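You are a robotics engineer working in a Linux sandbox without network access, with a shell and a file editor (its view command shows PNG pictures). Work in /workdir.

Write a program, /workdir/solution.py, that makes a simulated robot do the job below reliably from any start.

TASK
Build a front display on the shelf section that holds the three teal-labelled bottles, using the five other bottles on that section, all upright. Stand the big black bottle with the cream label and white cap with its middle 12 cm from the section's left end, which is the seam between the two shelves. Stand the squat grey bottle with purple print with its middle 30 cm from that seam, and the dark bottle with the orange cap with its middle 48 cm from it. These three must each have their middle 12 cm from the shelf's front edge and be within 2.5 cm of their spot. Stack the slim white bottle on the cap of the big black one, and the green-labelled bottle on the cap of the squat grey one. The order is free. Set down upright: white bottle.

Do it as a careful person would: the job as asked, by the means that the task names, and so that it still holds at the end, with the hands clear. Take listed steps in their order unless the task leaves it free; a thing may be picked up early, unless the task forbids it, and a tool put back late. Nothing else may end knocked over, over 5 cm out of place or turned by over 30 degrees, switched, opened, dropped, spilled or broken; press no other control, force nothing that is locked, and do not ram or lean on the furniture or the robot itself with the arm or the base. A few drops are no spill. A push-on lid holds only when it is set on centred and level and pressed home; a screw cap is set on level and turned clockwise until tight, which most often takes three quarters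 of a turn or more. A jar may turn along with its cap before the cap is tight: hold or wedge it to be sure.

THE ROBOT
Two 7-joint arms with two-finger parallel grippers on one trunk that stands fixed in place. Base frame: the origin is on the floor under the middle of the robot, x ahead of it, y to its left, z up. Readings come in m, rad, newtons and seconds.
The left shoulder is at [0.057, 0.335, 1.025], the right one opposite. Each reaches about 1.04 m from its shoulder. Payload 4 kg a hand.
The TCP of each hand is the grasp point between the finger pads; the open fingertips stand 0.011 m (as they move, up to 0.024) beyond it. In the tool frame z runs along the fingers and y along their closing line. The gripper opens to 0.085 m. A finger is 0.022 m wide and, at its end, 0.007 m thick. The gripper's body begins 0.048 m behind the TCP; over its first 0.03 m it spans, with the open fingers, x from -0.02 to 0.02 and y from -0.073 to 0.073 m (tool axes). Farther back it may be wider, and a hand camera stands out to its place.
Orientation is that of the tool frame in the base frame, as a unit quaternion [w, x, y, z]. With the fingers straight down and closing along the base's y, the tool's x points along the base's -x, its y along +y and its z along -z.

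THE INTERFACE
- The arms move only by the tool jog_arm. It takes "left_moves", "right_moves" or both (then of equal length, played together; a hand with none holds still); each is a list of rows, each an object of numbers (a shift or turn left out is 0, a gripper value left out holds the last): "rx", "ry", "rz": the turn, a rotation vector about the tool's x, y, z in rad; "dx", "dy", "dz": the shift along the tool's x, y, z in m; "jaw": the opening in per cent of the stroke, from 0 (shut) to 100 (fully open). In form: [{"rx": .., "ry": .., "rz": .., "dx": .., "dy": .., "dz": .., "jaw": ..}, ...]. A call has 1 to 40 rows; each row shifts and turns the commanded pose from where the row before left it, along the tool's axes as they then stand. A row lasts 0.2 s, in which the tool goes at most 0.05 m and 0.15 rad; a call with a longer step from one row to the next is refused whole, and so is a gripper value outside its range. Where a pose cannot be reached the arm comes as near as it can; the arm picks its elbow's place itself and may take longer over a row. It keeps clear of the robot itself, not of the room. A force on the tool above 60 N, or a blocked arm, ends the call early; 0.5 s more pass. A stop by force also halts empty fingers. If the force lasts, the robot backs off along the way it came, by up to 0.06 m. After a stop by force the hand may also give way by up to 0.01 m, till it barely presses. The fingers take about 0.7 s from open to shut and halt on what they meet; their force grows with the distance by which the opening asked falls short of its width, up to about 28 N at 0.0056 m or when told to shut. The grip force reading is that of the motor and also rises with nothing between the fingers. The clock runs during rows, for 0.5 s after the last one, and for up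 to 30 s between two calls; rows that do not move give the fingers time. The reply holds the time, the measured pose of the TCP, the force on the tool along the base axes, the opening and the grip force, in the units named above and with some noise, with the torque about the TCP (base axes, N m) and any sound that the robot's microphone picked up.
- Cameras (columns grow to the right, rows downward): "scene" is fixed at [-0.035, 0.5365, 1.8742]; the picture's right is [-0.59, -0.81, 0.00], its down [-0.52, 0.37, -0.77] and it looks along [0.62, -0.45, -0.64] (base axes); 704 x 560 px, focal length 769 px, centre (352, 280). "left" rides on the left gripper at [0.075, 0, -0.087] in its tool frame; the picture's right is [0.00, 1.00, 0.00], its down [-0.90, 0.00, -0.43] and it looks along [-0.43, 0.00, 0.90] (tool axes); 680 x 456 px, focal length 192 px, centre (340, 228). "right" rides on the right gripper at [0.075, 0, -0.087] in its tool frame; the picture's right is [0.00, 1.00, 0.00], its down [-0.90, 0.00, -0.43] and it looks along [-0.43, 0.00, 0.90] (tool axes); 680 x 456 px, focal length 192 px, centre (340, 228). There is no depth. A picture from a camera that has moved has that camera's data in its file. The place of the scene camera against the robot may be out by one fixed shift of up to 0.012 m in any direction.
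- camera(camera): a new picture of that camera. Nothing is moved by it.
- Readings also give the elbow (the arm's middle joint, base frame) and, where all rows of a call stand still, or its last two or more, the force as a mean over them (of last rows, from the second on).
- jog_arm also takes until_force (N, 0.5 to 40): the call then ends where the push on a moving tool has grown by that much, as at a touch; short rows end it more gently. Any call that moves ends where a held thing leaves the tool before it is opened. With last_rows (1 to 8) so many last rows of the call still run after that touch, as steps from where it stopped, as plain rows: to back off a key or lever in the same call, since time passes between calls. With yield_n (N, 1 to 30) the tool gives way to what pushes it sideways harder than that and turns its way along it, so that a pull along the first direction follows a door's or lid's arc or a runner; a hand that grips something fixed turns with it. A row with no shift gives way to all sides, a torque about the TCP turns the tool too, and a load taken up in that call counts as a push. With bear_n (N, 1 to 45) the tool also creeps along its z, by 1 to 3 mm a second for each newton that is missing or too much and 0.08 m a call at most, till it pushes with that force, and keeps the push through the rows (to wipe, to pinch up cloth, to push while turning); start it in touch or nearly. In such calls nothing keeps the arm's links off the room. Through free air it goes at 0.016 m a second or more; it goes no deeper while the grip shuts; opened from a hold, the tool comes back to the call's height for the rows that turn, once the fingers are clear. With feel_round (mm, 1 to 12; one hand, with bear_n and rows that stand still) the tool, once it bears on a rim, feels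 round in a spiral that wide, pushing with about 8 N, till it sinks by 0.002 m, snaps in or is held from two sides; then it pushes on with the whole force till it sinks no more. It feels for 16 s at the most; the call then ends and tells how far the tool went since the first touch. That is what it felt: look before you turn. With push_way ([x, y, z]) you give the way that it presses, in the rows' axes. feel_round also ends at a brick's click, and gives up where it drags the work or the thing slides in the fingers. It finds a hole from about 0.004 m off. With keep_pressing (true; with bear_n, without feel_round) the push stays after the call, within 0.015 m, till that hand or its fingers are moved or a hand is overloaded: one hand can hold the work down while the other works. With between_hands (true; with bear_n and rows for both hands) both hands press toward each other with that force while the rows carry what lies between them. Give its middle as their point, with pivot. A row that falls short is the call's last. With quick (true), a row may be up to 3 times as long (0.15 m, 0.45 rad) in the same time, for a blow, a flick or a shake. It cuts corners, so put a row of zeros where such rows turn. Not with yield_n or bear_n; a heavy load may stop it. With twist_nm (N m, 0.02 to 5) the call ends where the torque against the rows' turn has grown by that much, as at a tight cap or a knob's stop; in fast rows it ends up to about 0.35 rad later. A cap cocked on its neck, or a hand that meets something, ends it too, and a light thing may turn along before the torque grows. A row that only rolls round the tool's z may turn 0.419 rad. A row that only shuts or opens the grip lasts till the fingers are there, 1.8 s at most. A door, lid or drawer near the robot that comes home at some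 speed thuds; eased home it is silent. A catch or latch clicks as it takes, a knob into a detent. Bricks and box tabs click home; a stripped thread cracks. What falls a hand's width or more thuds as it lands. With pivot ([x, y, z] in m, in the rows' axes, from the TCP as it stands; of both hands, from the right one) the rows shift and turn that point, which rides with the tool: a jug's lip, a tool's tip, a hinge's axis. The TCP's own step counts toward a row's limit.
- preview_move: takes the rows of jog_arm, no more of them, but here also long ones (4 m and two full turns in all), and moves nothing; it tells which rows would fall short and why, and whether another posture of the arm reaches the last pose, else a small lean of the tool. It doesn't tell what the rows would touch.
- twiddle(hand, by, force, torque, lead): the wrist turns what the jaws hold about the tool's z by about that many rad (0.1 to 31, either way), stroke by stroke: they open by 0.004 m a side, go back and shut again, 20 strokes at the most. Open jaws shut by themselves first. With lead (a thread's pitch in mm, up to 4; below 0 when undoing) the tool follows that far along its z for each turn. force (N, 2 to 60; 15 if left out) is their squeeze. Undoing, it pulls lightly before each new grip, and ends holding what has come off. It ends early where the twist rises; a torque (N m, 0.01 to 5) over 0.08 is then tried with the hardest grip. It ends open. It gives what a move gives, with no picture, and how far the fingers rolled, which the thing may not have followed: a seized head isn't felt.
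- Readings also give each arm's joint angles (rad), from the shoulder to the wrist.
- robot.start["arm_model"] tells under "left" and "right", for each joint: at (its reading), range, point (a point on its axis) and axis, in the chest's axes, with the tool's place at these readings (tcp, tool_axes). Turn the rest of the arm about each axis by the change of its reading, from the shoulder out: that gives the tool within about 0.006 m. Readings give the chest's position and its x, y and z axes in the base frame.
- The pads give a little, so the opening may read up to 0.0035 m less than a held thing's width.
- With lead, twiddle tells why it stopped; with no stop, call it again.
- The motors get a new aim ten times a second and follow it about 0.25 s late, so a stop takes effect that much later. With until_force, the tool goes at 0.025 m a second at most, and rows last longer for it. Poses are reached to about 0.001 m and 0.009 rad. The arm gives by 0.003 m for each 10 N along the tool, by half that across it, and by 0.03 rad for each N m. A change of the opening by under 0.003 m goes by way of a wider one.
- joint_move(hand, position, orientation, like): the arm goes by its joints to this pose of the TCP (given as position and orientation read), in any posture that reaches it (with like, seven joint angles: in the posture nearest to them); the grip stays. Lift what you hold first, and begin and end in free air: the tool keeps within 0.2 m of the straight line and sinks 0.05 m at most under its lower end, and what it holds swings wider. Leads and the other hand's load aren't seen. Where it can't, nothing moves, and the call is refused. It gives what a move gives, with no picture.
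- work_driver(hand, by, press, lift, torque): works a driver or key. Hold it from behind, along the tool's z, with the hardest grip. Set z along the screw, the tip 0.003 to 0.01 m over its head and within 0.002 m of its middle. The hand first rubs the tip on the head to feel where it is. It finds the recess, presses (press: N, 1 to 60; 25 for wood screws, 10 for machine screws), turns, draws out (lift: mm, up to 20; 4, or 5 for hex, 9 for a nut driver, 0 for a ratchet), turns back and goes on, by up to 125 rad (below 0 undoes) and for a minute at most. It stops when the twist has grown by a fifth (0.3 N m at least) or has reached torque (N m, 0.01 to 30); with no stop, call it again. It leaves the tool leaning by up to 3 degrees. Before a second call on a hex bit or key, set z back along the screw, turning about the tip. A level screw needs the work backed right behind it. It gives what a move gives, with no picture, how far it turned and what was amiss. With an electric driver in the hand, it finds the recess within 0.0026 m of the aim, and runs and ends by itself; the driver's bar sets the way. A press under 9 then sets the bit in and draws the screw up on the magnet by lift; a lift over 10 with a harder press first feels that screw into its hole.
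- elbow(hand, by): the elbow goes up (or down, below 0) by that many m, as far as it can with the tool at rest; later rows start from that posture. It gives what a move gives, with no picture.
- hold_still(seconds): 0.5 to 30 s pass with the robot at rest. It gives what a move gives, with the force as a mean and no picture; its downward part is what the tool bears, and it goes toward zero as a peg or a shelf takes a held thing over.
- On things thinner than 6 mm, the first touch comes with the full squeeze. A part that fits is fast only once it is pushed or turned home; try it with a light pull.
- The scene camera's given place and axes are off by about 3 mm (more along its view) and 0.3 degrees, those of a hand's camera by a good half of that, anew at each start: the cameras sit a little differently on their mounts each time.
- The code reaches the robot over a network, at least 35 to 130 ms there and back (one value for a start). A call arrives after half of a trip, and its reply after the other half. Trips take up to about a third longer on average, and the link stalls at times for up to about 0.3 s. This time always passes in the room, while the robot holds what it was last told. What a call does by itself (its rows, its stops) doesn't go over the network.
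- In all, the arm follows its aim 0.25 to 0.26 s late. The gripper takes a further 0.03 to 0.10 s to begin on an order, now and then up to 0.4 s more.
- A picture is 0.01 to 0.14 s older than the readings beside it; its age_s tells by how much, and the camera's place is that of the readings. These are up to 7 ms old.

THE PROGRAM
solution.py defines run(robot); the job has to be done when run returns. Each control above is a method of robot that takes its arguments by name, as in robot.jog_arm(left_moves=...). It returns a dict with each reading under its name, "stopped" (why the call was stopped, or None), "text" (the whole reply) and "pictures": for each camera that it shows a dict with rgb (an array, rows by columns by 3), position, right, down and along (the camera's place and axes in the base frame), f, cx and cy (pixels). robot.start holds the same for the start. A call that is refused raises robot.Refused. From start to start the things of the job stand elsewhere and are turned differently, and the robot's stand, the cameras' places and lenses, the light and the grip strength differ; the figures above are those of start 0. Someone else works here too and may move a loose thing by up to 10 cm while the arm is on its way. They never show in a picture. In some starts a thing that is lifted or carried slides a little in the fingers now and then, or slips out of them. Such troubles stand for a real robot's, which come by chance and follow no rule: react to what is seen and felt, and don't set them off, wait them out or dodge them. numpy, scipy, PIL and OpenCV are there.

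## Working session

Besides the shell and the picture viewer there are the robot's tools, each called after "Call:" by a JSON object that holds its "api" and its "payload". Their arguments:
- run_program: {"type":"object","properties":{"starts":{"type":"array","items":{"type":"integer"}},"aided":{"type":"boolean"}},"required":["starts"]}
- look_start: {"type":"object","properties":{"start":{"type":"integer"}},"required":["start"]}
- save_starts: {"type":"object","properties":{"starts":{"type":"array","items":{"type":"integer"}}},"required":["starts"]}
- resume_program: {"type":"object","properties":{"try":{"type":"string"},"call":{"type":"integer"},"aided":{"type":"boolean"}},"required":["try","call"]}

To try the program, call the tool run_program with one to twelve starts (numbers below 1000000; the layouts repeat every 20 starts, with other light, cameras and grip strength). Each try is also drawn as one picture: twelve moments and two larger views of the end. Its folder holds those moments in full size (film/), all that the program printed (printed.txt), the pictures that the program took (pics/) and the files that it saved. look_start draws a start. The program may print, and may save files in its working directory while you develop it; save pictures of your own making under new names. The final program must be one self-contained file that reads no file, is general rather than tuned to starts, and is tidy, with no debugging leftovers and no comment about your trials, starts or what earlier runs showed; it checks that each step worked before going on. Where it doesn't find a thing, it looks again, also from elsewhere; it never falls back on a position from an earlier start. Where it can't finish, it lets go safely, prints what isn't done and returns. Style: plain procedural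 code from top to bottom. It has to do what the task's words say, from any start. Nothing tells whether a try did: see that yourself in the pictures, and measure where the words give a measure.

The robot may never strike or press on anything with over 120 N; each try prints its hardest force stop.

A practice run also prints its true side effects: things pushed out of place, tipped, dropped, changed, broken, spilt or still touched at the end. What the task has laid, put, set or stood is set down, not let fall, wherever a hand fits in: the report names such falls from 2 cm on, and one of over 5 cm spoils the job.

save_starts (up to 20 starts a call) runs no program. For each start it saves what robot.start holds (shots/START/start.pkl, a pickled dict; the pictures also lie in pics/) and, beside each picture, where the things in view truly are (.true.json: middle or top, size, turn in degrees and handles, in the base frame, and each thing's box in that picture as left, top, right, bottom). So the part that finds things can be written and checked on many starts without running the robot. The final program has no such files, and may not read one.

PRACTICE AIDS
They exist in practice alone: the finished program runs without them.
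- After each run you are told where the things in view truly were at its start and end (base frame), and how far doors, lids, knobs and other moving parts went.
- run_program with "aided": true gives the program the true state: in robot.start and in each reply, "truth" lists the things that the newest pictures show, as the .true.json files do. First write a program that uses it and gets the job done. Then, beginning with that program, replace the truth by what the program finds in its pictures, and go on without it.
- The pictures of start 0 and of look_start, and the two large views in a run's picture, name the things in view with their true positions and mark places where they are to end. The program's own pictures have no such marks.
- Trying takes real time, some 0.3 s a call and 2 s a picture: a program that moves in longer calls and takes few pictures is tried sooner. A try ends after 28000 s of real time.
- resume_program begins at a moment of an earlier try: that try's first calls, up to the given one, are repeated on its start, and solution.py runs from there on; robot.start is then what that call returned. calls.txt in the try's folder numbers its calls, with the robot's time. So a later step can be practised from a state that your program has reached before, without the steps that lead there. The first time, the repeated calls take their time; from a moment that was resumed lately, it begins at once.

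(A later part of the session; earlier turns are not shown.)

```bash
cd /workdir && cat src/p4_plan.py
```

```text
# ---------------------------------------------------------------- planning

PITCHES = np.radians([15, 25, 35, 45, 55])
YAWS = np.radians(np.arange(-90, 91, 6))
WAITING_PLACES = [(np.array([x, -y, 0]), UP) for x in (0.11, 0.17, 0.23) for y in np.arange(0.03, 0.85, 0.06)]
BESIDE = 0.082
DECK_CELLS = np.moveaxis(np.mgrid[0:DEPTH:0.007, 0.1:-WIDTH:-0.007, 0.03:1][..., 0], 0, -1).astype(np.float32)
ROUTE_SHARE = np.linspace(0, 1, 40)[:, None]
ROUTE_BASIS = BSpline(np.r_[0, 0, 0, np.linspace(0, 1, 5), 1, 1, 1], np.eye(7), 3)(ROUTE_SHARE[:, 0])[:, 1:-1]


def opening_for(name):
    return min(STROKE, 2 * kind_of(name)["radius"] + 0.018)


def hover_over(place):
    """How far a bottle is held over a place on the deck or on another bottle."""
    return HOVER + SLIDE * (place[0][2] > 0.05)


def grasp_poses(name, place):
    """The tool poses that hold a bottle at a place, by pitch and by direction."""
    foot, axis = place
    toward = heading(YAWS) if is_upright(place) else turn(0.15 * YAWS[:, None] * axis) @ -UP
    rotations = tool_axes(toward, axis, PITCHES[:, None])
    positions = foot + kind_of(name)["grip"] * axis - PAD_LEAD * rotations[..., 2]
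    return positions, rotations


def risk(gap):
    """The cost of passing with so small a gap, counted in moves."""
    return np.where(gap > -0.001, 4 * np.exp(-np.maximum(gap, -0.001) / 0.005), np.inf)


def key_of(name, place):
    return name, place[0].tobytes(), place[1].tobytes()


def grasp_costs(cell, name, place, others, memo):
    """The cost of each of grasp_poses among the other bottles, by hand, pitch and direction."""
    key = key_of(name, place)
    if key not in memo:
        poses, balls = grasp_poses(name, place), hand_balls(opening_for(name))
        swept = [backed(poses, by) for by in (0, APPROACH / 2, APPROACH)]
        centres = np.concatenate([ball_centres(pose, balls) for pose in swept], -2)
        radii = np.tile(balls[:, 3], len(swept))
        wrist = backed(raised(poses, hover_over(place) - HOVER), WRIST_BACK)[0]
        under_lip = np.clip(wrist[..., 0] + wrist[..., 2] - HEADROOM + 0.16, 0, 0.1)
        overhead = clearance(raised(poses, hover_over(place)), balls, {})
        cost = (0.3 * risk(np.minimum((gap_to_shelf(centres) - radii).min(-1), overhead)) + 10 * under_lip
                + 0.1 * YAWS ** 2 + 0.5 * (PITCHES[:, None] - 0.45) ** 2)
        reach = [np.min([reach_margin(cell, hand, pose) for pose in swept], 0) for hand in HANDS]
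        memo[key] = centres, radii, cost + 0.05 * risk(np.array(reach) / 5 + 0.002)
    centres, radii, cost = memo[key]
    for other, at in others.items():
        pair = key, key_of(other, at)
        if pair not in memo:
            memo[pair] = risk((gap_to_bottle(centres, other, at) - radii).min(-1))
        cost = cost + memo[pair]
    return cost


def has_room(name, place, others):
    """Whether a bottle can be put at a place without meeting another one."""
    if place[0][2] > 0.05:
        return True
    kind = kind_of(name)
    centres = place[0] + np.array([[0.02], [kind["height"] - 0.02]]) * place[1]
    return all(np.abs(at[0] - place[0]).max() > 0.17 or gap_to_bottle(centres, other, at).min() > kind["radius"] + 0.008
               for other, at in others.items())


def deck_gaps(name, place, memo):
    """Maps of the gap to a bottle: from each deck cell, and from a hand behind that cell at three yaws."""
    key = ("gaps", *key_of(name, place))
    if key not in memo:
        on_deck = place if place[0][2] < 0.05 else (place[0] * [1, 1, 0], UP)
        hands = [np.minimum(*(gap_to_bottle(DECK_CELLS - by * heading(yaw), name, on_deck) for by in (0.065, 0.11)))
                 for yaw in (-0.4, 0, 0.4)]
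        memo[key] = np.float32([gap_to_bottle(DECK_CELLS, name, on_deck), *hands])
    return memo[key]


def detour_cost(name, source, target, others, memo):
    """The cost of having to carry a bottle over the price cards or over other bottles."""
    radius, depth = kind_of(name)["radius"], DECK_CELLS[..., 0]
    gaps = np.minimum.reduce([deck_gaps(*other, memo) for other in others.items()])
    free = (gaps[0] > radius + 0.014) & (gaps[1:].max(0) > 0.06) & (depth < DEPTH - radius - 0.012)
    ends = [deck_gaps(name, place, memo)[0] + radius < (0.025 if place[0][2] < 0.05 else BESIDE + 0.01)
            for place in (source, target)]
    for nearest, cost in ((CARD_STRIP + radius, 0), (0.04, 2.0)):
        regions = cv2.connectedComponents(np.uint8(free & (depth > nearest) | ends[0] | ends[1]))[1]
        if regions.flat[ends[0].argmax()] == regions.flat[ends[1].argmax()]:
            return cost
    return 3.5


def rests_on(bottles, top, base, within):
    if top not in bottles or base not in bottles or not (is_upright(bottles[top]) and is_upright(bottles[base])):
        return False
    offset = bottles[top][0] - bottles[base][0]
    return offset[2] > 0.05 and np.linalg.norm(offset[:2]) < within


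def goal_of(bottles, name):
    if name in SPOTS:
        return np.array([*SPOTS[name], 0.0]), UP
    base = STANDS_ON[name]
    return bottles[base][0] + kind_of(base)["height"] * UP, UP


def is_done(bottles, name):
    if name in STANDS_ON:
        return is_done(bottles, STANDS_ON[name]) and rests_on(bottles, name, STANDS_ON[name], STACK_TOLERANCE)
    return (name in bottles and is_upright(bottles[name])
            and np.linalg.norm(bottles[name][0] - goal_of(bottles, name)[0]) < SPOT_TOLERANCE)


def open_jobs(bottles):
    """The bottles that are not yet in the display and can be brought there."""
    return [name for name in MOVABLE
            if name in bottles and STANDS_ON.get(name, name) in bottles and not is_done(bottles, name)]


def move_cost(cell, bottles, name, target, memo):
    """The cost of bringing a bottle to a place now: 1 for an easy move, infinite for one that cannot be made."""
    source, others = bottles[name], without(bottles, name)
    if not has_room(name, target, others) or any(rests_on(bottles, top, name, 0.04) for top in STANDS_ON):
        return np.inf
    pick, put = (grasp_costs(cell, name, place, others, memo).min(-1) for place in (source, target))
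    cost = 1 + (pick + put).min() + 0.5 * np.linalg.norm(target[0] - source[0])
    return cost + detour_cost(name, source, target, others, memo) if np.isfinite(cost) else cost


def direct_moves(bottles):
    return [(name, goal_of(bottles, name)) for name in open_jobs(bottles)
            if name in SPOTS or is_done(bottles, STANDS_ON[name])]


def cost_to_go(cell, bottles, memo):
    """The cost of the best order for the rest, where a hard move counts as one that can yet be eased."""
    key = tuple(key_of(*bottle) for bottle in bottles.items())
    if key not in memo:
        totals = []
        for name, goal in direct_moves(bottles):
            cost = move_cost(cell, bottles, name, goal, memo)
            totals.append(min(cost, 2.6 + 0.25 * cost, 4.5) + cost_to_go(cell, {**bottles, name: goal}, memo))
        memo[key] = min(totals, default=0)
    return memo[key]


def hemmed_in(cell, bottles, memo):
    """How hard the bottles that are left are to take from among those that stay for good."""
    jobs = open_jobs(bottles)
    return sum(min(6, grasp_costs(cell, name, bottles[name], without(bottles, *jobs), memo).min()) for name in jobs)


def next_moves(cell, memo):
    """The moves (bottle, target) that can be made now, to a goal or to a waiting place, the best first."""
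    bottles, ranked = cell["bottles"], []
    for name, target in direct_moves(bottles) + list(itertools.product(open_jobs(bottles), WAITING_PLACES)):
        cost = move_cost(cell, bottles, name, target, memo)
        if np.isfinite(cost):
            after = {**bottles, name: target}
            rest = cost_to_go(cell, after, memo)
            idle = not is_done(after, name) and rest > cost_to_go(cell, bottles, memo) - 0.3
            ranked.append((1.05 * cost + rest + hemmed_in(cell, after, memo) + 5 * idle, name, target))
    return [move[1:] for move in sorted(ranked, key=lambda move: move[0])]


def route(cell, hand, start, end, balls, bottles, load=None):
    """A smooth path between two poses that keeps clear, or None.

    The path is the straight one bent by a spline of shifts and turns about the vertical,
    which is found by repeated sampling. A load stays low over the deck, but passes over
    other bottles with room to slide down in the fingers.
    """
    loaded = load is not None
    balls = np.vstack([balls, load]) if loaded else balls
    line = start[0] + ROUTE_SHARE * (end[0] - start[0])
    swing = turn(ROUTE_SHARE * turn_between(start[1], end[1])) @ start[1]
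    gaps = clearance((line, swing), balls, bottles)
    if not loaded and gaps.min() > min(0.03, gaps[0] - 0.001, gaps[-1] - 0.001) \
            and reach_margin(cell, hand, (line, swing)).min() > 0:
        return line, swing
    elbow = arm_chain(cell, hand, READY)[0][1] + [0.15, 0, 0.27]
    rng = np.random.default_rng(0)
    scale = np.array([0.06, 0.04, 0.06, 0.25])
    bends = scale * (rng.normal(size=(240, 1, 4)) + 0.5 * rng.normal(size=(240, 5, 4)))
    bends[0] = 0
    bends[::2, :, 2] *= not loaded
    for _ in range(26):
        bend = ROUTE_BASIS @ bends
        paths = line + bend[..., :3], turn(bend[..., 3:] * UP) @ swing
        wrist = backed(paths, WRIST_BACK)[0]
        forearm = wrist[..., None, :] + unit(elbow - wrist)[..., None, :] * np.array([[0.05], [0.1], [0.16]])
        gaps = clearance(paths, balls, bottles)
        if loaded:
            gaps = np.minimum(gaps, clearance(raised(paths, -SLIDE), load, bottles, shelf=False))
        margins = np.minimum(gap_to_shelf(forearm).min(-1) - 0.07, reach_margin(cell, hand, paths))
        steps = np.linalg.norm(np.diff(paths[0], axis=1), axis=-1) + 0.05 * np.abs(np.diff(bend[..., 3]))
        toll = 1 + 60 * np.maximum(0, 1 - gaps / HOVER) ** 2 + 60 * np.maximum(0, 1 - margins / 0.015) ** 2
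        if loaded:
            toll += 100 * np.maximum(0, paths[0][..., 2] - line[:, 2].min())
            toll += np.interp(paths[0][..., 0], [-0.1, 0.05, CARD_STRIP + 0.02, CARD_STRIP + 0.04], [90, 5, 4, 0])
        costs = (toll[:, 1:] * (steps + 0.003)).sum(1) + 20 * (steps ** 2).sum(1)
        order = np.argsort(costs + 100 * np.maximum(0, 0.006 - gaps.min(1)))
        elite = bends[order[:12]]
        mixed = np.tensordot(rng.normal(size=(72, 12)), elite - elite.mean(0), 1) / 3
        noise = rng.normal(size=mixed.shape) * (0.4 * elite.std(0) + 0.03 * scale)
        bends = np.concatenate([elite[:4], elite[:4].mean(0) + mixed + noise])
    best = gaps[order[0]]
    if best.min() < min(0.006, best[0] - 0.001, best[-1] - 0.001):
        return None
    return paths[0][order[0]], paths[1][order[0]]


def lookout_pose(cell, hand, pose):
    """A pose in the free air before the shelf that looks toward the given one."""
    fingers = pose[1][:, 2]
    yaw = np.clip(np.arctan2(fingers[1], abs(fingers[0])), -0.6, 0.6)
    position = pose[0] - max(0.1, pose[0][0]) * heading(yaw)
    lookout = np.array([0, position[1], max(0.19, position[2] + 0.06)]), tool_axes(heading(yaw), UP, 0.4)
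    shoulder = arm_chain(cell, hand, READY)[0][1]
    for _ in range(10):
        if reach_margin(cell, hand, lookout) > 0.015:
            break
        wrist = backed(lookout, WRIST_BACK)[0]
        ease = UP if np.linalg.norm(wrist - shoulder) < 0.3 else unit((shoulder - wrist) * [1, 1, 0])
        lookout = lookout[0] + 0.02 * ease, lookout[1]
    return lookout


def best_posture(cell, hand, path):
    """The posture, reachable from the ready one, that follows a path with the least strain."""
    best = np.inf, None
    for angles in postures_at(cell, hand, (path[0][0], path[1][0])):
        if best[0] < 0.25 or any(np.abs(angles - other).max() < 0.3 for other in cell["unreached"][hand]):
            continue
        strain = rehearse(cell, hand, angles, path)
        if strain < best[0] and any(swings_between(cell, hand, READY, angles)):
            best = strain, angles
    return best


def carry_route(cell, hand, name, held, start, end, others):
    return route(cell, hand, start, end, hand_balls(2 * kind_of(name)["radius"]), others, bottle_balls(name, held))


def grasp_at(name, place, pitch, direction):
    return tuple(part[pitch, direction] for part in grasp_poses(name, place))


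def stop_beside(cell, hand, name, target, pitch, yaw, memo):
    """The free place beside a base from which to lift a bottle onto it, with the tool's pose there."""
    source, others, options = cell["bottles"][name], without(cell["bottles"], name), []
    for angle in np.arange(0, 2 * np.pi, np.pi / 10):
        place = target[0] * [1, 1, 0] + BESIDE * heading(angle), UP
        costs = grasp_costs(cell, name, place, others, memo)[HANDS.index(hand), pitch] + 0.3 * np.abs(YAWS - yaw)
        cost = costs.min() + 5 * np.linalg.norm(place[0] - source[0]) + detour_cost(name, source, place, others, memo)
        if cost < 4 and place[0][0] > CARD_STRIP + 0.03 and has_room(name, place, others):
            options.append((cost, place, grasp_at(name, place, pitch, costs.argmin())))
    return [option[1:] for option in sorted(options, key=lambda option: option[0])[:1]]


def whole_path(cell, hand, name, grasp, stops):
    """The hand's path to a grasp, and its whole path from there over the stops and out; or None."""
    source, others = cell["bottles"][name], without(cell["bottles"], name)
    near, away = backed(grasp, APPROACH), backed(stops[-1][1], APPROACH)
    hovers = [raised(pose, hover_over(place)) for place, pose in [(source, grasp)] + stops]
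    reach = route(cell, hand, lookout_pose(cell, hand, grasp), near, hand_balls(opening_for(name)), cell["bottles"])
    carries = [reach and carry_route(cell, hand, name, place_in_tool(grasp, source), start, end, others)
               for start, end in zip(hovers, hovers[1:])]
    if not all(carries):
        return None
    return reach, joined(reach, straight(near, grasp), *carries, straight(hovers[-1], away),
                         straight(away, lookout_pose(cell, hand, away)))


def plan_transfer(cell, name, target, memo):
    """Choose hand, grasp, posture and paths that bring a bottle to a place, or None."""
    source, others = cell["bottles"][name], without(cell["bottles"], name)
    pick, put = (grasp_costs(cell, name, place, others, memo) for place in (source, target))
    costs = pick[..., :, None] + put[..., None, :] + 0.05 * np.abs(YAWS[:, None] - YAWS)
    best = np.inf, None
    for _ in range(8):
        h, pitch, i, j = np.unravel_index(costs.argmin(), costs.shape)
        cost, hand = costs[h, pitch, i, j], HANDS[h]
        if cost + 0.8 >= best[0]:
            break
        costs[h, pitch, max(0, i - 2):i + 3, max(0, j - 4):j + 5] = np.inf
        grasp, stops = grasp_at(name, source, pitch, i), [(target, grasp_at(name, target, pitch, j))]
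        if target[0][2] > 0.05 > source[0][2]:
            stops = stop_beside(cell, hand, name, target, pitch, YAWS[j], memo) + stops
        paths = whole_path(cell, hand, name, grasp, stops)
        strain, posture = best_posture(cell, hand, paths[1]) if paths else (np.inf, None)
        if cost + strain < best[0]:
            best = cost + strain, dict(name=name, hand=hand, posture=posture, reach=paths[0],
                                       pitch=pitch, grasp=grasp, stops=stops)
    return best[1]


def plan_round(cell):
    """The plan for the best move that can be made now, or None."""
    memo, tried = {}, []
    for name, target in next_moves(cell, memo):
        tried.append(name)
        plan = tried.count(name) <= 3 and plan_transfer(cell, name, target, memo)
        if plan:
            return plan
    return None


def spare_places(cell, grip):
    """Free places near a held bottle to stand it on, each with the tool's rotation there."""
    name, pose, memo, options = grip["name"], aimed_pose(cell, grip["hand"]), {}, []
    foot = place_on_shelf(pose, grip["held"])[0]
    below = np.array([np.clip(foot[0], 0.1, DEPTH - 0.04), foot[1], 0]), UP
    yaw = np.arctan2(pose[1][1, 2], pose[1][0, 2])
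    for place in [below] + WAITING_PLACES:
        costs = grasp_costs(cell, name, place, cell["bottles"], memo)[HANDS.index(grip["hand"]), grip["pitch"]]
        costs = costs + np.abs(YAWS - yaw) + 10 * np.linalg.norm(place[0] - foot)
        if np.isfinite(costs.min()) and has_room(name, place, cell["bottles"]):
            options.append((costs.min(), place, grasp_poses(name, place)[1][grip["pitch"], costs.argmin()]))
    return [option[1:] for option in sorted(options, key=lambda option: option[0])]
```

```bash
cd /workdir && cat src/p5_job.py src/hooks.py
```

```text
# ---------------------------------------------------------------- handling a bottle

def stages_of(path, length):
    """Cut a path into equal stages of at most this length."""
    gone = np.r_[0, np.cumsum(np.linalg.norm(np.diff(path[0], axis=0), axis=1))]
    cuts = np.searchsorted(gone, np.linspace(0, gone[-1], 2 + int(gone[-1] / length))[:-1]).tolist() + [len(gone)]
    return [(path[0][a:b + 1], path[1][a:b + 1]) for a, b in zip(cuts, cuts[1:])]


def go_ready(cell, hand):
    """Draw a hand out of the shelf and bring its arm to the ready posture. True if it is there."""
    for _ in range(3):
        if np.abs(joint_angles(cell, hand) - READY).max() < 0.3:
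            return True
        here = aimed_pose(cell, hand)
        if here[0][0] > 0.02 or here[0][2] < 0.17:
            balls = hand_balls(cell["reading"][hand + "_gripper_width"])
            path = route(cell, hand, here, lookout_pose(cell, hand, here), balls, cell["bottles"])
            follow(cell, hand, path or straight(here, backed(here, 0.04)))
            look(cell, hand)
        if swing_to(cell, hand, READY):
            return True
    return False


def take_up(cell, plan):
    """Reach for a bottle, looking on the way, and grip it. Gives the grip, or None."""
    name, hand, grasp = plan["name"], plan["hand"], plan["grasp"]
    source = cell["bottles"][name]
    if not swing_to(cell, hand, plan["posture"]):
        cell["unreached"][hand].append(plan["posture"])
        return None
    set_jaws(cell, hand, opening_for(name))
    for stage in stages_of(plan["reach"], 0.13):
        if look(cell, hand) or not follow(cell, hand, stage):
            return None
    if look(cell, hand):
        return None
    grasp = grasp[0] + middle_of(name, cell["bottles"][name]) - middle_of(name, source), grasp[1]
    near = backed(grasp, APPROACH)
    if follow(cell, hand, straight(near, grasp), 0.015) and not look(cell, hand):
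        if abs(set_jaws(cell, hand, 0) - 2 * kind_of(name)["radius"]) < 0.005:
            pose = measured_pose(cell, hand)
            foot, axis = place_in_tool(pose, cell["bottles"].pop(name))
            held = foot * [1, 0, 1], unit(axis * [1, 0, 1])
            cap = find_cap(take_view(cell, hand), name, pose, held)[1]
            return dict(hand=hand, name=name, pitch=plan["pitch"], held=held, cap=cap, slid=0)
        cell["missing"].add(name)
        set_jaws(cell, hand, opening_for(name))
    move_to(cell, hand, near, 0.015)
    return None


def still_held(cell, grip):
    return cell["reading"][grip["hand"] + "_gripper_width"] > 0.02


def check_grip(cell, grip):
    """Look at the held bottle and those around it. True if none has slid, slipped out or moved."""
    if not still_held(cell, grip):
        return False
    name, (foot, axis) = grip["name"], grip["held"]
    view, pose = take_view(cell, grip["hand"]), measured_pose(cell, grip["hand"])
    score, cap = find_cap(view, name, pose, grip["held"])
    slid = (grip["cap"] - cap) @ axis
    steady = score < PRESENT or abs(slid) < 0.004
    if not steady:
        grip.update(held=(foot - slid * axis, axis), cap=cap, slid=grip["slid"] + slid)
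    moved = check_bottles(cell, masked(view, {name: place_on_shelf(pose, grip["held"])}))
    return steady and not moved


def foot_height(cell, grip):
    return place_on_shelf(measured_pose(cell, grip["hand"]), grip["held"])[0][2]


def pose_for(held, target, rotation):
    """The pose, turned nearly as given, that brings a held bottle to a place."""
    rotation = turn(np.cross(rotation @ held[1], target[1])) @ rotation
    return target[0] - rotation @ held[0], rotation


def present_target(cell, grip, target):
    """The target as things now stand: None if it is taken, its base is off or the grip too poor to stack."""
    name, bottles = grip["name"], cell["bottles"]
    if target[0][2] < 0.05:
        return target if has_room(name, target, bottles) else None
    sound = is_done(bottles, STANDS_ON[name]) and not cell["missing"]
    firm = grip["slid"] < 0.012 or foot_height(cell, grip) > 0.07
    return goal_of(bottles, name) if sound and firm else None


def carry(cell, grip, target, rotation):
    """Bring a held bottle over a place, checking it after each stage. Gives that place, or None."""
    hand, stages = grip["hand"], []
    for _ in range(16):
        target = still_held(cell, grip) and present_target(cell, grip, target)
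        if not target:
            break
        if not stages:
            here = aimed_pose(cell, hand)
            clear = raised(here, max(0, HOVER - foot_height(cell, grip)))
            hover = raised(pose_for(grip["held"], target, rotation), hover_over(target))
            path = carry_route(cell, hand, grip["name"], grip["held"], clear, hover, cell["bottles"])
            if path is None or np.isinf(rehearse(cell, hand, joint_angles(cell, hand), path, strict=False)):
                break
            stages = stages_of(joined(straight(here, clear), path), 0.13 if target[0][2] < 0.05 else 0.3)
        moved = follow(cell, hand, stages.pop(0), 0.025)
        if not check_grip(cell, grip) or not moved:
            stages = []
        elif not stages:
            return present_target(cell, grip, target)
    return None


def set_down(cell, grip, target, rotation):
    """Carry a bottle to a place and lower it till it is felt to stand. True if it does so at the right height."""
    hand = grip["hand"]
    for _ in range(2):
        target = carry(cell, grip, target, rotation)
        if not target:
            break
        release = pose_for(grip["held"], target, rotation)
        hover = raised(release, hover_over(target))
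        follow(cell, hand, straight(hover, raised(release, -0.012)), 0.003, until_force=3)
        check_grip(cell, grip)
        if not still_held(cell, grip):
            break
        if cell["reading"]["stopped"] and abs(foot_height(cell, grip) - target[0][2]) < 0.008:
            return True
        move_to(cell, hand, hover, 0.01)
    return False


def let_go(cell, grip):
    """Open the fingers, draw them back and look at the bottle."""
    hand, name = grip["hand"], grip["name"]
    foot = place_on_shelf(measured_pose(cell, hand), grip["held"])[0]
    foot[2] = kind_of(STANDS_ON[name])["height"] if name in STANDS_ON and foot[2] > 0.05 else 0
    if not still_held(cell, grip):
        cell["missing"].add(name)
    cell["bottles"][name] = foot, UP
    set_jaws(cell, hand, opening_for(name))
    move_to(cell, hand, backed(aimed_pose(cell, hand), APPROACH), 0.015)
    look(cell, hand)


def transfer(cell, plan):
    """Move a bottle to its target or, if that fails on the way, stand it on a free place."""
    hand, source = plan["hand"], cell["bottles"][plan["name"]]
    grip = take_up(cell, plan)
    if not grip:
        return
    move_to(cell, hand, raised(aimed_pose(cell, hand), hover_over(source)), 0.008)
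    check_grip(cell, grip)
    *on_the_way, (target, release) = plan["stops"]
    standing = (all(carry(cell, grip, place, pose[1]) for place, pose in on_the_way)
                and set_down(cell, grip, target, release[1]))
    for choice in range(5):
        spare = spare_places(cell, grip)[choice:] if still_held(cell, grip) and not standing else []
        if spare:
            standing = set_down(cell, grip, *spare[0])
    if still_held(cell, grip) and not standing:
        move_to(cell, hand, raised(aimed_pose(cell, hand), -0.01 - foot_height(cell, grip)), 0.004, until_force=3)
    let_go(cell, grip)


# ---------------------------------------------------------------- the job

def views_from(cell, lookouts):
    """Pictures from before the shelf; each hand's lookouts are given as (place along the shelf, yaw)."""
    views = []
    for hand in HANDS:
        for y, yaw in lookouts[hand]:
            pose = lookout_pose(cell, hand, (np.array([0.1, y, 0]), tool_axes(heading(yaw), UP, 0.4)))
            if any(swing_to(cell, hand, angles) for angles in postures_at(cell, hand, pose)[:2]):
                views.append(take_view(cell, hand))
        go_ready(cell, hand)
    return views


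def survey(cell, views):
    """Find all bottles afresh; look from further places if one is not seen."""
    views = [placed(cell, view) for view in views]
    found = find_bottles(views)
    if len(found) < len(NAMES):
        found = find_bottles(views + views_from(cell, FURTHER_LOOKOUTS))
    unseen = {name + " unseen": place for name, place in cell["bottles"].items() if name in NAMES and name not in found}
    cell["bottles"], cell["missing"] = {**found, **unseen}, set()


def face_shelf(cell):
    """Bring both arms to the ready posture and find the section. Gives the views taken, or None."""
    for hand in HANDS:
        position, rotation = aimed_pose(cell, hand)
        move_to(cell, hand, (np.array([0.27, *position[1:]]), rotation), 0.035)
        if not swing_leg(cell, hand, READY):
            swing_leg(cell, hand, (joint_angles(cell, hand) + READY) / 2)
            if not swing_leg(cell, hand, READY):
                return None
    views = [take_view(cell, hand) for hand in HANDS]
    for glance in GLANCES:
        if find_shelf(cell, views):
            views += views_from(cell, LOOKOUTS)
            return views if find_shelf(cell, views) else None
        for hand in HANDS:
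            swing_leg(cell, hand, READY + glance)
        views = [take_view(cell, hand) for hand in HANDS]
    return None


def build_display(cell):
    """Move one bottle after another, till a fresh survey leaves nothing that can be done."""
    surveyed = True
    for _ in range(24):
        plan = None if cell["missing"] else plan_round(cell)
        if plan:
            transfer(cell, plan)
        elif surveyed:
            return
        else:
            survey(cell, [take_view(cell, hand) for hand in HANDS] + views_from(cell, LOOKOUTS))
        surveyed = not plan
        if not all([go_ready(cell, hand) for hand in HANDS]):
            print("Stopped: an arm could not be brought back from the shelf.")
            return


def run(robot):
    start = robot.start
    cell = dict(robot=robot, reading=start, frame=BASE_FRAME, bottles={}, missing=set(),
                chest=(np.array(start["chest position"]), np.array(start["chest axes"]).T),
                unreached={hand: [] for hand in HANDS}, arms={}, aim={})
    for hand in HANDS:
        cell["arms"][hand] = {key: np.array(value) for key, value in start["arm_model"][hand].items()}
        cell["aim"][hand] = measured_pose(cell, hand)
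    views = face_shelf(cell)
    if not views:
        print("Nothing done: the shelf section with the teal bottles was not found.")
        return
    survey(cell, views)
    build_display(cell)
    left_over = [name for name in MOVABLE if not is_done(cell["bottles"], name)]
    print("Not in place: " + ", ".join(left_over) + "." if left_over else "The display is built.")


# ======== development hooks ========
import pickle as _pk, time as _time, traceback as _tb
np.set_printoptions(precision=3, suppress=True, linewidth=250)
DEV = dict(true={}, log=[], cell=None, name=None, t=0, out=[])
_N = {'collagen bottle': 'black', 'zinc bottle': 'grey', 'lutein bottle': 'orange', 'calcium bottle': 'white', 'spirulina bottle': 'green'}
def say(*a): DEV['out'].append('%6.1f ' % DEV['t'] + ' '.join(map(str, a)))
def _truth(r):
    T = r.get('truth') or []
    for t in T:
        if 'main shelf' in t['name'] and 'O' not in DEV: DEV['O'] = np.array([t['top'][0] - .15, t['top'][1] + .471, .93])
    caps = [np.array(t['centre']) for t in T if t['name'] == 'bottle cap']
    for t in T:
        if t['name'] in _N and t['centre'][1] < DEV['O'][1] + .3:
            c = np.array(t['centre']); ax = UP
            if t['tilt'] > 1 and caps:
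                k = min(caps, key=lambda k: abs(np.linalg.norm(k - c) - .043))
                if np.linalg.norm(k - c) < .052: ax = unit(k - c)
            DEV['true'][_N[t['name']]] = (c - DEV['O'] - ax * max(t['size']) / 2, ax); DEV.setdefault('tilt', {})[_N[t['name']]] = t['tilt']
class _Robot:
    def __init__(s, r): s.r = r; s.start = r.start; s.Refused = r.Refused; _truth(r.start); s.last = r.start
    def __getattr__(s, k):
        def f(**kw):
            try: r = getattr(s.r, k)(**kw)
            except s.Refused as e: say('REFUSED', k, e); raise
            old = dict(DEV['true']); _truth(r); DEV['t'] = r.get('time_s', DEV['t'])
            if 'time_s' in r: s.last = r
            h = kw.get('hand') or kw.get('camera') or ('left' if 'left_moves' in kw else 'right')
            DEV['log'].append(dict(call=k, kw=kw, hand=h, name=DEV['name'], true=dict(DEV['true']), O=DEV.get('O'), truth=r.get('truth'), read={a: b for a, b in s.last.items() if a not in ('pictures', 'truth', 'arm_model')},
                pic={c: {a: b for a, b in p.items() if a != 'rgb'} for c, p in r.get('pictures', {}).items()}, belief=DEV['cell'] and dict(DEV['cell']['bottles']), frame=DEV['cell'] and DEV['cell']['frame']))
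            if k != 'camera' and 'time_s' in r:
                extra = [l[:110] for l in r['text'].split('\n') if not l.startswith(('left', 'right', 'chest', 'time', 'head', 'stops so'))]
                p = measured_pose({**DEV['cell'], 'reading': r, **({'frame': (DEV['O'], np.eye(3))} if 'O' in DEV else {})}, h) if DEV['cell'] else (np.array(r[h + '_position']), np.eye(3))
                n = DEV['name']; rel = ''
                if n in DEV['true'] and r[h + '_grasp_force'] > 5:
                    rel = 'rel %s tilt %s' % (((DEV['true'][n][0] - p[0]) * 1000).round().astype(int), DEV['tilt'][n])
                say('  ', k[:5], h[0], p[0], 'w %.1f' % (1000 * r[h + '_gripper_width']), 'q', np.round(r[h + '_joint angles'], 1), rel, ('!! %s' % extra) if extra else '')
            elif k == 'camera': say('   camera', h, '#%d' % sum(l['call'] == 'camera' for l in DEV['log']))
            for n in old:
                if np.linalg.norm(old[n][0] - DEV['true'][n][0]) > .004 and not (n == DEV['name'] and s.last.get(h + '_grasp_force', 0) > 5 and s.last.get(h + '_gripper_width', 0) > .02):
                    say('TRUE MOVE', n, old[n][0], '->', *DEV['true'][n], DEV['tilt'][n])
            return r
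        return f
def _short(v):
    if isinstance(v, dict): return _short([v['name'], v['stops'][-1][0], v['hand'], v['posture'], v['grasp'], v['stops'][0][1]]) if 'posture' in v else {k: _short(x) for k, x in v.items()}
    if isinstance(v, (tuple, list)): return [_short(x) for x in v]
    if isinstance(v, np.ndarray): return v.round(3).tolist() if v.ndim == 1 else ('z', v[:, 2].round(2).tolist()) if v.shape == (3, 3) else '...'
    if isinstance(v, (float, np.floating)): return round(float(v), 3)
    return v
def _wrap(k):
    g = globals()[k]
    def f(cell, *a, **kw):
        DEV['cell'] = cell; t = _time.process_time(); before = dict(cell['bottles'])
        if k == 'transfer': DEV['name'] = a[0]['name']
        r = g(cell, *a, **kw)
        if k not in ('look', 'follow', 'swing_to', 'go_ready', 'check_grip') or bool(r) == (k == 'look'): say(k.upper(), _short(r), 'cpu %.1f' % (_time.process_time() - t))
        if k == 'check_grip' and not r: say('NOTE slid %.3f' % a[0]['slid'])
        if k in ('look', 'check_grip') and cell['missing']: say('NOTE missing', cell['missing'])
        if k in ('look', 'survey', 'check_grip'):
            for n in {*before, *cell['bottles']}:
                a_, b_ = before.get(n), cell['bottles'].get(n)
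                if a_ is None or b_ is None or np.linalg.norm(a_[0] - b_[0]) > .005: say('   SEEN', n, _short(b_))
        if k == 'find_shelf': say('FRAME', cell['frame'][0], cell['frame'][1][:, 0])
        return r
    globals()[k] = f
for _k in ('plan_round', 'transfer', 'look', 'check_grip', 'take_up', 'follow', 'swing_to', 'find_shelf', 'survey', 'carry', 'set_down', 'go_ready'):
    if _k in globals(): _wrap(_k)
_run = run
def run(robot):
    try: _run(_Robot(robot))
    except Exception: say('CRASH', _tb.format_exc()); print('CRASH')
    finally:
        say('END belief', _short(DEV['cell']['bottles'])); say('END true', _short(DEV['true']))
        _pk.dump(DEV['log'], open('log.pkl', 'wb')); open('dev.txt', 'w').write('\n'.join(DEV['out']) + '\n')
```

Call:
{"api": "run_program", "payload": {"starts": [10,11,12,13], "aided": true}}

```text
start 10: the program ran to its end; ended at 411 s after 233 calls; force stops 0; side effects: none; picture: runs/007_start10/film.png
truly, at the start (base frame, m): collagen bottle middle [0.873, 0.257, 0.987], turned -98.0 degrees; right bay main shelf top [0.76, -0.171, 0.93], turned -90.0 degrees; zinc bottle middle [0.87, -0.34, 0.972], turned -100.0 degrees; lutein bottle middle [0.812, 0.164, 0.979], turned -128.0 degrees; calcium bottle middle [0.866, 0.079, 0.976], turned -90.0 degrees; spirulina bottle middle [0.84, -0.03, 0.974], turned -90.0 degrees; price card middle [0.652, -0.155, 0.93], turned -92.0 degrees; price card middle [0.635, 0.238, 0.93], turned -82.0 degrees; price card middle [0.643, 0.03, 0.93], turned -89.0 degrees
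truly, at the end (base frame, m): collagen bottle middle [0.727, 0.18, 0.987], turned -97.0 degrees; right bay main shelf top [0.76, -0.171, 0.93], turned -90.0 degrees; zinc bottle middle [0.733, 0.0, 0.972], turned -100.0 degrees; lutein bottle middle [0.731, -0.178, 0.979], turned -134.0 degrees; calcium bottle middle [0.728, 0.179, 1.093], turned -89.0 degrees; spirulina bottle middle [0.732, -0.001, 1.062], turned -90.0 degrees; price card middle [0.645, -0.36, 0.93], turned -88.0 degrees; price card middle [0.647, 0.492, 0.93], turned -92.0 degrees; price card middle [0.635, 0.238, 0.93], turned -82.0 degrees
The display is built.

start 11: the program ran to its end; ended at 404 s after 232 calls; force stops 0; side effects: none; picture: runs/007_start11/film.png
truly, at the start (base frame, m): collagen bottle middle [0.912, 0.403, 0.987], turned 66.0 degrees; right bay main shelf top [0.81, -0.021, 0.93], turned -90.0 degrees; zinc bottle middle [0.92, -0.19, 0.972], turned -100.0 degrees; lutein bottle middle [0.87, 0.31, 0.979], turned -90.0 degrees; calcium bottle middle [0.916, 0.209, 0.976], turned -157.0 degrees; spirulina bottle middle [0.89, 0.12, 0.974], turned -90.0 degrees
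truly, at the end (base frame, m): collagen bottle middle [0.778, 0.332, 0.987], turned 66.0 degrees; right bay main shelf top [0.81, -0.021, 0.93], turned -90.0 degrees; zinc bottle middle [0.785, 0.153, 0.972], turned -92.0 degrees; lutein bottle middle [0.781, -0.028, 0.979], turned -114.0 degrees; calcium bottle middle [0.778, 0.334, 1.093], turned -157.0 degrees; spirulina bottle middle [0.786, 0.151, 1.062], turned -66.0 degrees
The display is built.

start 12: the program ran to its end; ended at 583 s after 293 calls; force stops 0; side effects: none; picture: runs/007_start12/film.png
truly, at the start (base frame, m): collagen bottle middle [0.673, 0.357, 0.987], turned -98.0 degrees; right bay main shelf top [0.56, -0.07, 0.93], turned -90.0 degrees; zinc bottle middle [0.67, -0.24, 0.972], turned -100.0 degrees; lutein bottle middle [0.62, 0.26, 0.979], turned -90.0 degrees; calcium bottle middle [0.662, 0.18, 0.976], turned -68.0 degrees; spirulina bottle middle [0.64, 0.07, 0.974], turned -90.0 degrees; price card middle [0.445, -0.26, 0.93], turned -88.0 degrees; price card middle [0.452, -0.055, 0.93], turned -92.0 degrees; bottle cap middle [0.67, -0.24, 1.009], turned -100.0 degrees; price card middle [0.446, 0.592, 0.93], turned -92.0 degrees; bottle cap middle [0.573, 0.628, 1.032], turned -95.0 degrees; bottle cap middle [0.621, -0.03, 1.017], turned -115.0 degrees; bottle cap middle [0.664, -0.075, 1.017], turned -90.0 degrees; fish oil bottle middle [0.621, -0.03, 0.975], turned -115.0 degrees; iron bottle middle [0.573, 0.628, 0.985], turned -95.0 degrees; fish oil bottle middle [0.664, -0.075, 0.975], turned -90.0 degrees
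truly, at the end (base frame, m): collagen bottle middle [0.529, 0.278, 0.987], turned -74.0 degrees; right bay main shelf top [0.56, -0.07, 0.93], turned -90.0 degrees; zinc bottle middle [0.53, 0.1, 0.972], turned -100.0 degrees; lutein bottle middle [0.53, -0.08, 0.979], turned -79.0 degrees; calcium bottle middle [0.53, 0.278, 1.093], turned -68.0 degrees; spirulina bottle middle [0.53, 0.1, 1.062], turned -114.0 degrees; bottle cap middle [0.53, 0.278, 1.133], turned -68.0 degrees; bottle cap middle [0.529, 0.278, 1.036], turned -74.0 degrees; price card middle [0.435, 0.338, 0.93], turned -82.0 degrees; price card middle [0.445, -0.26, 0.93], turned -88.0 degrees; bottle cap middle [0.53, 0.1, 1.101], turned -114.0 degrees; price card middle [0.446, 0.592, 0.93], turned -92.0 degrees; bottle cap middle [0.573, 0.628, 1.032], turned -95.0 degrees; bottle cap middle [0.625, 0.568, 1.032], turned -90.0 degrees; price card middle [0.443, 0.131, 0.93], turned -89.0 degrees; bottle cap middle [0.53, 0.1, 1.009], turned -100.0 degrees
The display is built.

start 13: the program ran to its end; ended at 526 s after 313 calls; force stops 0; side effects: none; picture: runs/007_start13/film.png
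truly, at the start (base frame, m): collagen bottle middle [0.865, 0.262, 0.987], turned 98.0 degrees; right bay main shelf top [0.76, -0.171, 0.93], turned -90.0 degrees; zinc bottle middle [0.87, -0.34, 0.972], turned -100.0 degrees; lutein bottle middle [0.82, 0.16, 0.979], turned -90.0 degrees; calcium bottle middle [0.865, 0.041, 0.976], turned -23.0 degrees; spirulina bottle middle [0.84, -0.03, 0.974], turned -90.0 degrees; price card middle [0.652, -0.155, 0.93], turned -92.0 degrees
truly, at the end (base frame, m): collagen bottle middle [0.731, 0.179, 0.987], turned 97.0 degrees; right bay main shelf top [0.76, -0.171, 0.93], turned -90.0 degrees; zinc bottle middle [0.73, -0.002, 0.972], turned -100.0 degrees; lutein bottle middle [0.728, -0.18, 0.979], turned -84.0 degrees; calcium bottle middle [0.732, 0.179, 1.093], turned -33.0 degrees; spirulina bottle middle [0.729, -0.003, 1.062], turned -87.0 degrees; price card middle [0.645, -0.36, 0.93], turned -88.0 degrees; price card middle [0.647, 0.492, 0.93], turned -92.0 degrees; price card middle [0.635, 0.238, 0.93], turned -82.0 degrees
The display is built.
```

```bash
cd /workdir && cat dev/ev.py && python3 dev/ev.py runs/007* | cut -c1-220
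```

```text
import sys,re,glob
for d in sys.argv[1:]:
    print('==',d); last=None; seq=[]
    for l in open(d+'/dev.txt'):
        l=l.rstrip()
        m=re.search(r'rel \[\s*(-?\d+)\s+(-?\d+)\s+(-?\d+)\] tilt (\d+)',l)
        if 'PLAN_ROUND' in l:
            last=None; mm=re.search(r"\['(\w+)', \[\[(.*?)\]",l); seq.append(mm.group(1)+('' if '0.12, -0.' in mm.group(2) or not mm.group(2).endswith(' 0.0') else '('+mm.group(2)+')') if mm else 'None')
        if m:
            z=int(m.group(3))
            if (last is not None and abs(z-last)>2) or int(m.group(4))>2: print(l[:48],seq[-1],'SLIDE',last,m.group(0))
            last=z
        if any(k in l for k in ('TRUE MOVE','REFUSED','CRASH','SWING_TO False','GO_READY False','TAKE_UP None','HELD_PLACE None','PLAN_TRANSFER None','Error','NOTE','LOOK True','SET_DOWN False')): print(l[:150])
        elif '!!' in l and ('as was asked' not in l or 'heard' in l): print(l[:48],l[l.index('!!'):][:170])
    print(' '.join(seq))
== runs/007_start10
orange(0.17, -0.51, 0.0) green(0.11, -0.75, 0.0) black white grey green orange None None
== runs/007_start11
 271.0    jog_a r [ 0.143 -0.608  0.063] w 53.4  grey SLIDE -44 rel [ 10   0 -63] tilt 0
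 271.0 NOTE slid 0.018
 353.9    jog_a r [ 0.103 -0.748  0.068] w 50.6  orange SLIDE -49 rel [  6   0 -65] tilt 1
 353.9 NOTE slid 0.016
green(0.17, -0.51, 0.0) orange(0.11, -0.75, 0.0) black white grey green orange None None
== runs/007_start12
 118.0 REFUSED joint_move it found no way there; nothing moved
 118.0 REFUSED joint_move it found no way there; nothing moved
 118.0 REFUSED joint_move it found no way there; nothing moved
 118.0 SWING_TO False cpu 0.2
 118.0 TAKE_UP None cpu 0.2
 127.8 REFUSED joint_move it found no way there; nothing moved
 127.8 REFUSED joint_move it found no way there; nothing moved
 127.8 REFUSED joint_move it found no way there; nothing moved
 127.8 SWING_TO False cpu 0.2
 127.8 TAKE_UP None cpu 0.2
 256.9 REFUSED joint_move it found no way there; nothing moved
 256.9 REFUSED joint_move it found no way there; nothing moved
 256.9 REFUSED joint_move it found no way there; nothing moved
 256.9 SWING_TO False cpu 0.1
 256.9 TAKE_UP None cpu 0.1
 367.4 REFUSED joint_move it found no way there; nothing moved
 367.4 REFUSED joint_move it found no way there; nothing moved
 463.5 REFUSED joint_move it found no way there; nothing moved
 463.5 REFUSED joint_move it found no way there; nothing moved
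 477.1 REFUSED joint_move it found no way there; nothing moved
 477.1 SWING_TO False cpu 0.1
 499.3 REFUSED joint_move it found no way there; nothing moved
 499.3 REFUSED joint_move it found no way there; nothing moved
 499.3 REFUSED joint_move it found no way there; nothing moved
 499.3 SWING_TO False cpu 0.2
 499.3 TAKE_UP None cpu 0.2
 541.8 REFUSED joint_move it found no way there; nothing moved
 548.3 REFUSED joint_move it found no way there; nothing moved
 548.3 REFUSED joint_move it found no way there; nothing moved
 548.3 SWING_TO False cpu 0.1
orange(0.17, -0.51, 0.0) green(0.23, -0.81, 0.0) green(0.23, -0.81, 0.0) green(0.23, -0.81, 0.0) black white white grey green orange orange None None
== runs/007_start13
  81.2    jog_a r [ 0.165 -0.513  0.062] w 51.6  green(0.17, -0.51, 0.0) SLIDE -44 rel [  4   1 -47] tilt 1
 118.3    jog_a r [ 0.208 -0.141  0.067] w 50.5  orange(0.11, -0.75, 0.0) SLIDE -49 rel [  2   0 -54] tilt 1
 118.3 NOTE slid 0.004
 211.4    jog_a l [ 0.167 -0.23   0.065] w 44.9  white SLIDE -46 rel [ 12   3 -62] tilt 8
 211.4 NOTE slid 0.015
 214.9    jog_a l [ 0.09  -0.203  0.08 ] w 44.9  white SLIDE -62 rel [ 11   7 -62] tilt 8
 214.9 SET_DOWN False cpu 0.0
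 218.2    jog_a l [ 0.096 -0.203  0.08 ] w 44.9  white SLIDE -62 rel [ 10   7 -62] tilt 8
 220.6    jog_a l [ 0.096 -0.203  0.065] w 44.9  white SLIDE -62 rel [ 10   7 -62] tilt 8
 266.4    jog_a r [ 0.09  -0.204  0.064] w 44.7  white SLIDE -45 rel [  8   4 -63] tilt 2
 266.4 NOTE slid 0.017
 269.8 SET_DOWN False cpu 0.0
 399.8    jog_a r [ 0.118 -0.443  0.063] w 51.6  green SLIDE -43 rel [  6   3 -63] tilt 0
 399.8 NOTE slid 0.018
 403.4 SET_DOWN False cpu 0.0
green(0.17, -0.51, 0.0) orange(0.11, -0.75, 0.0) black white white white grey green green orange None None
```

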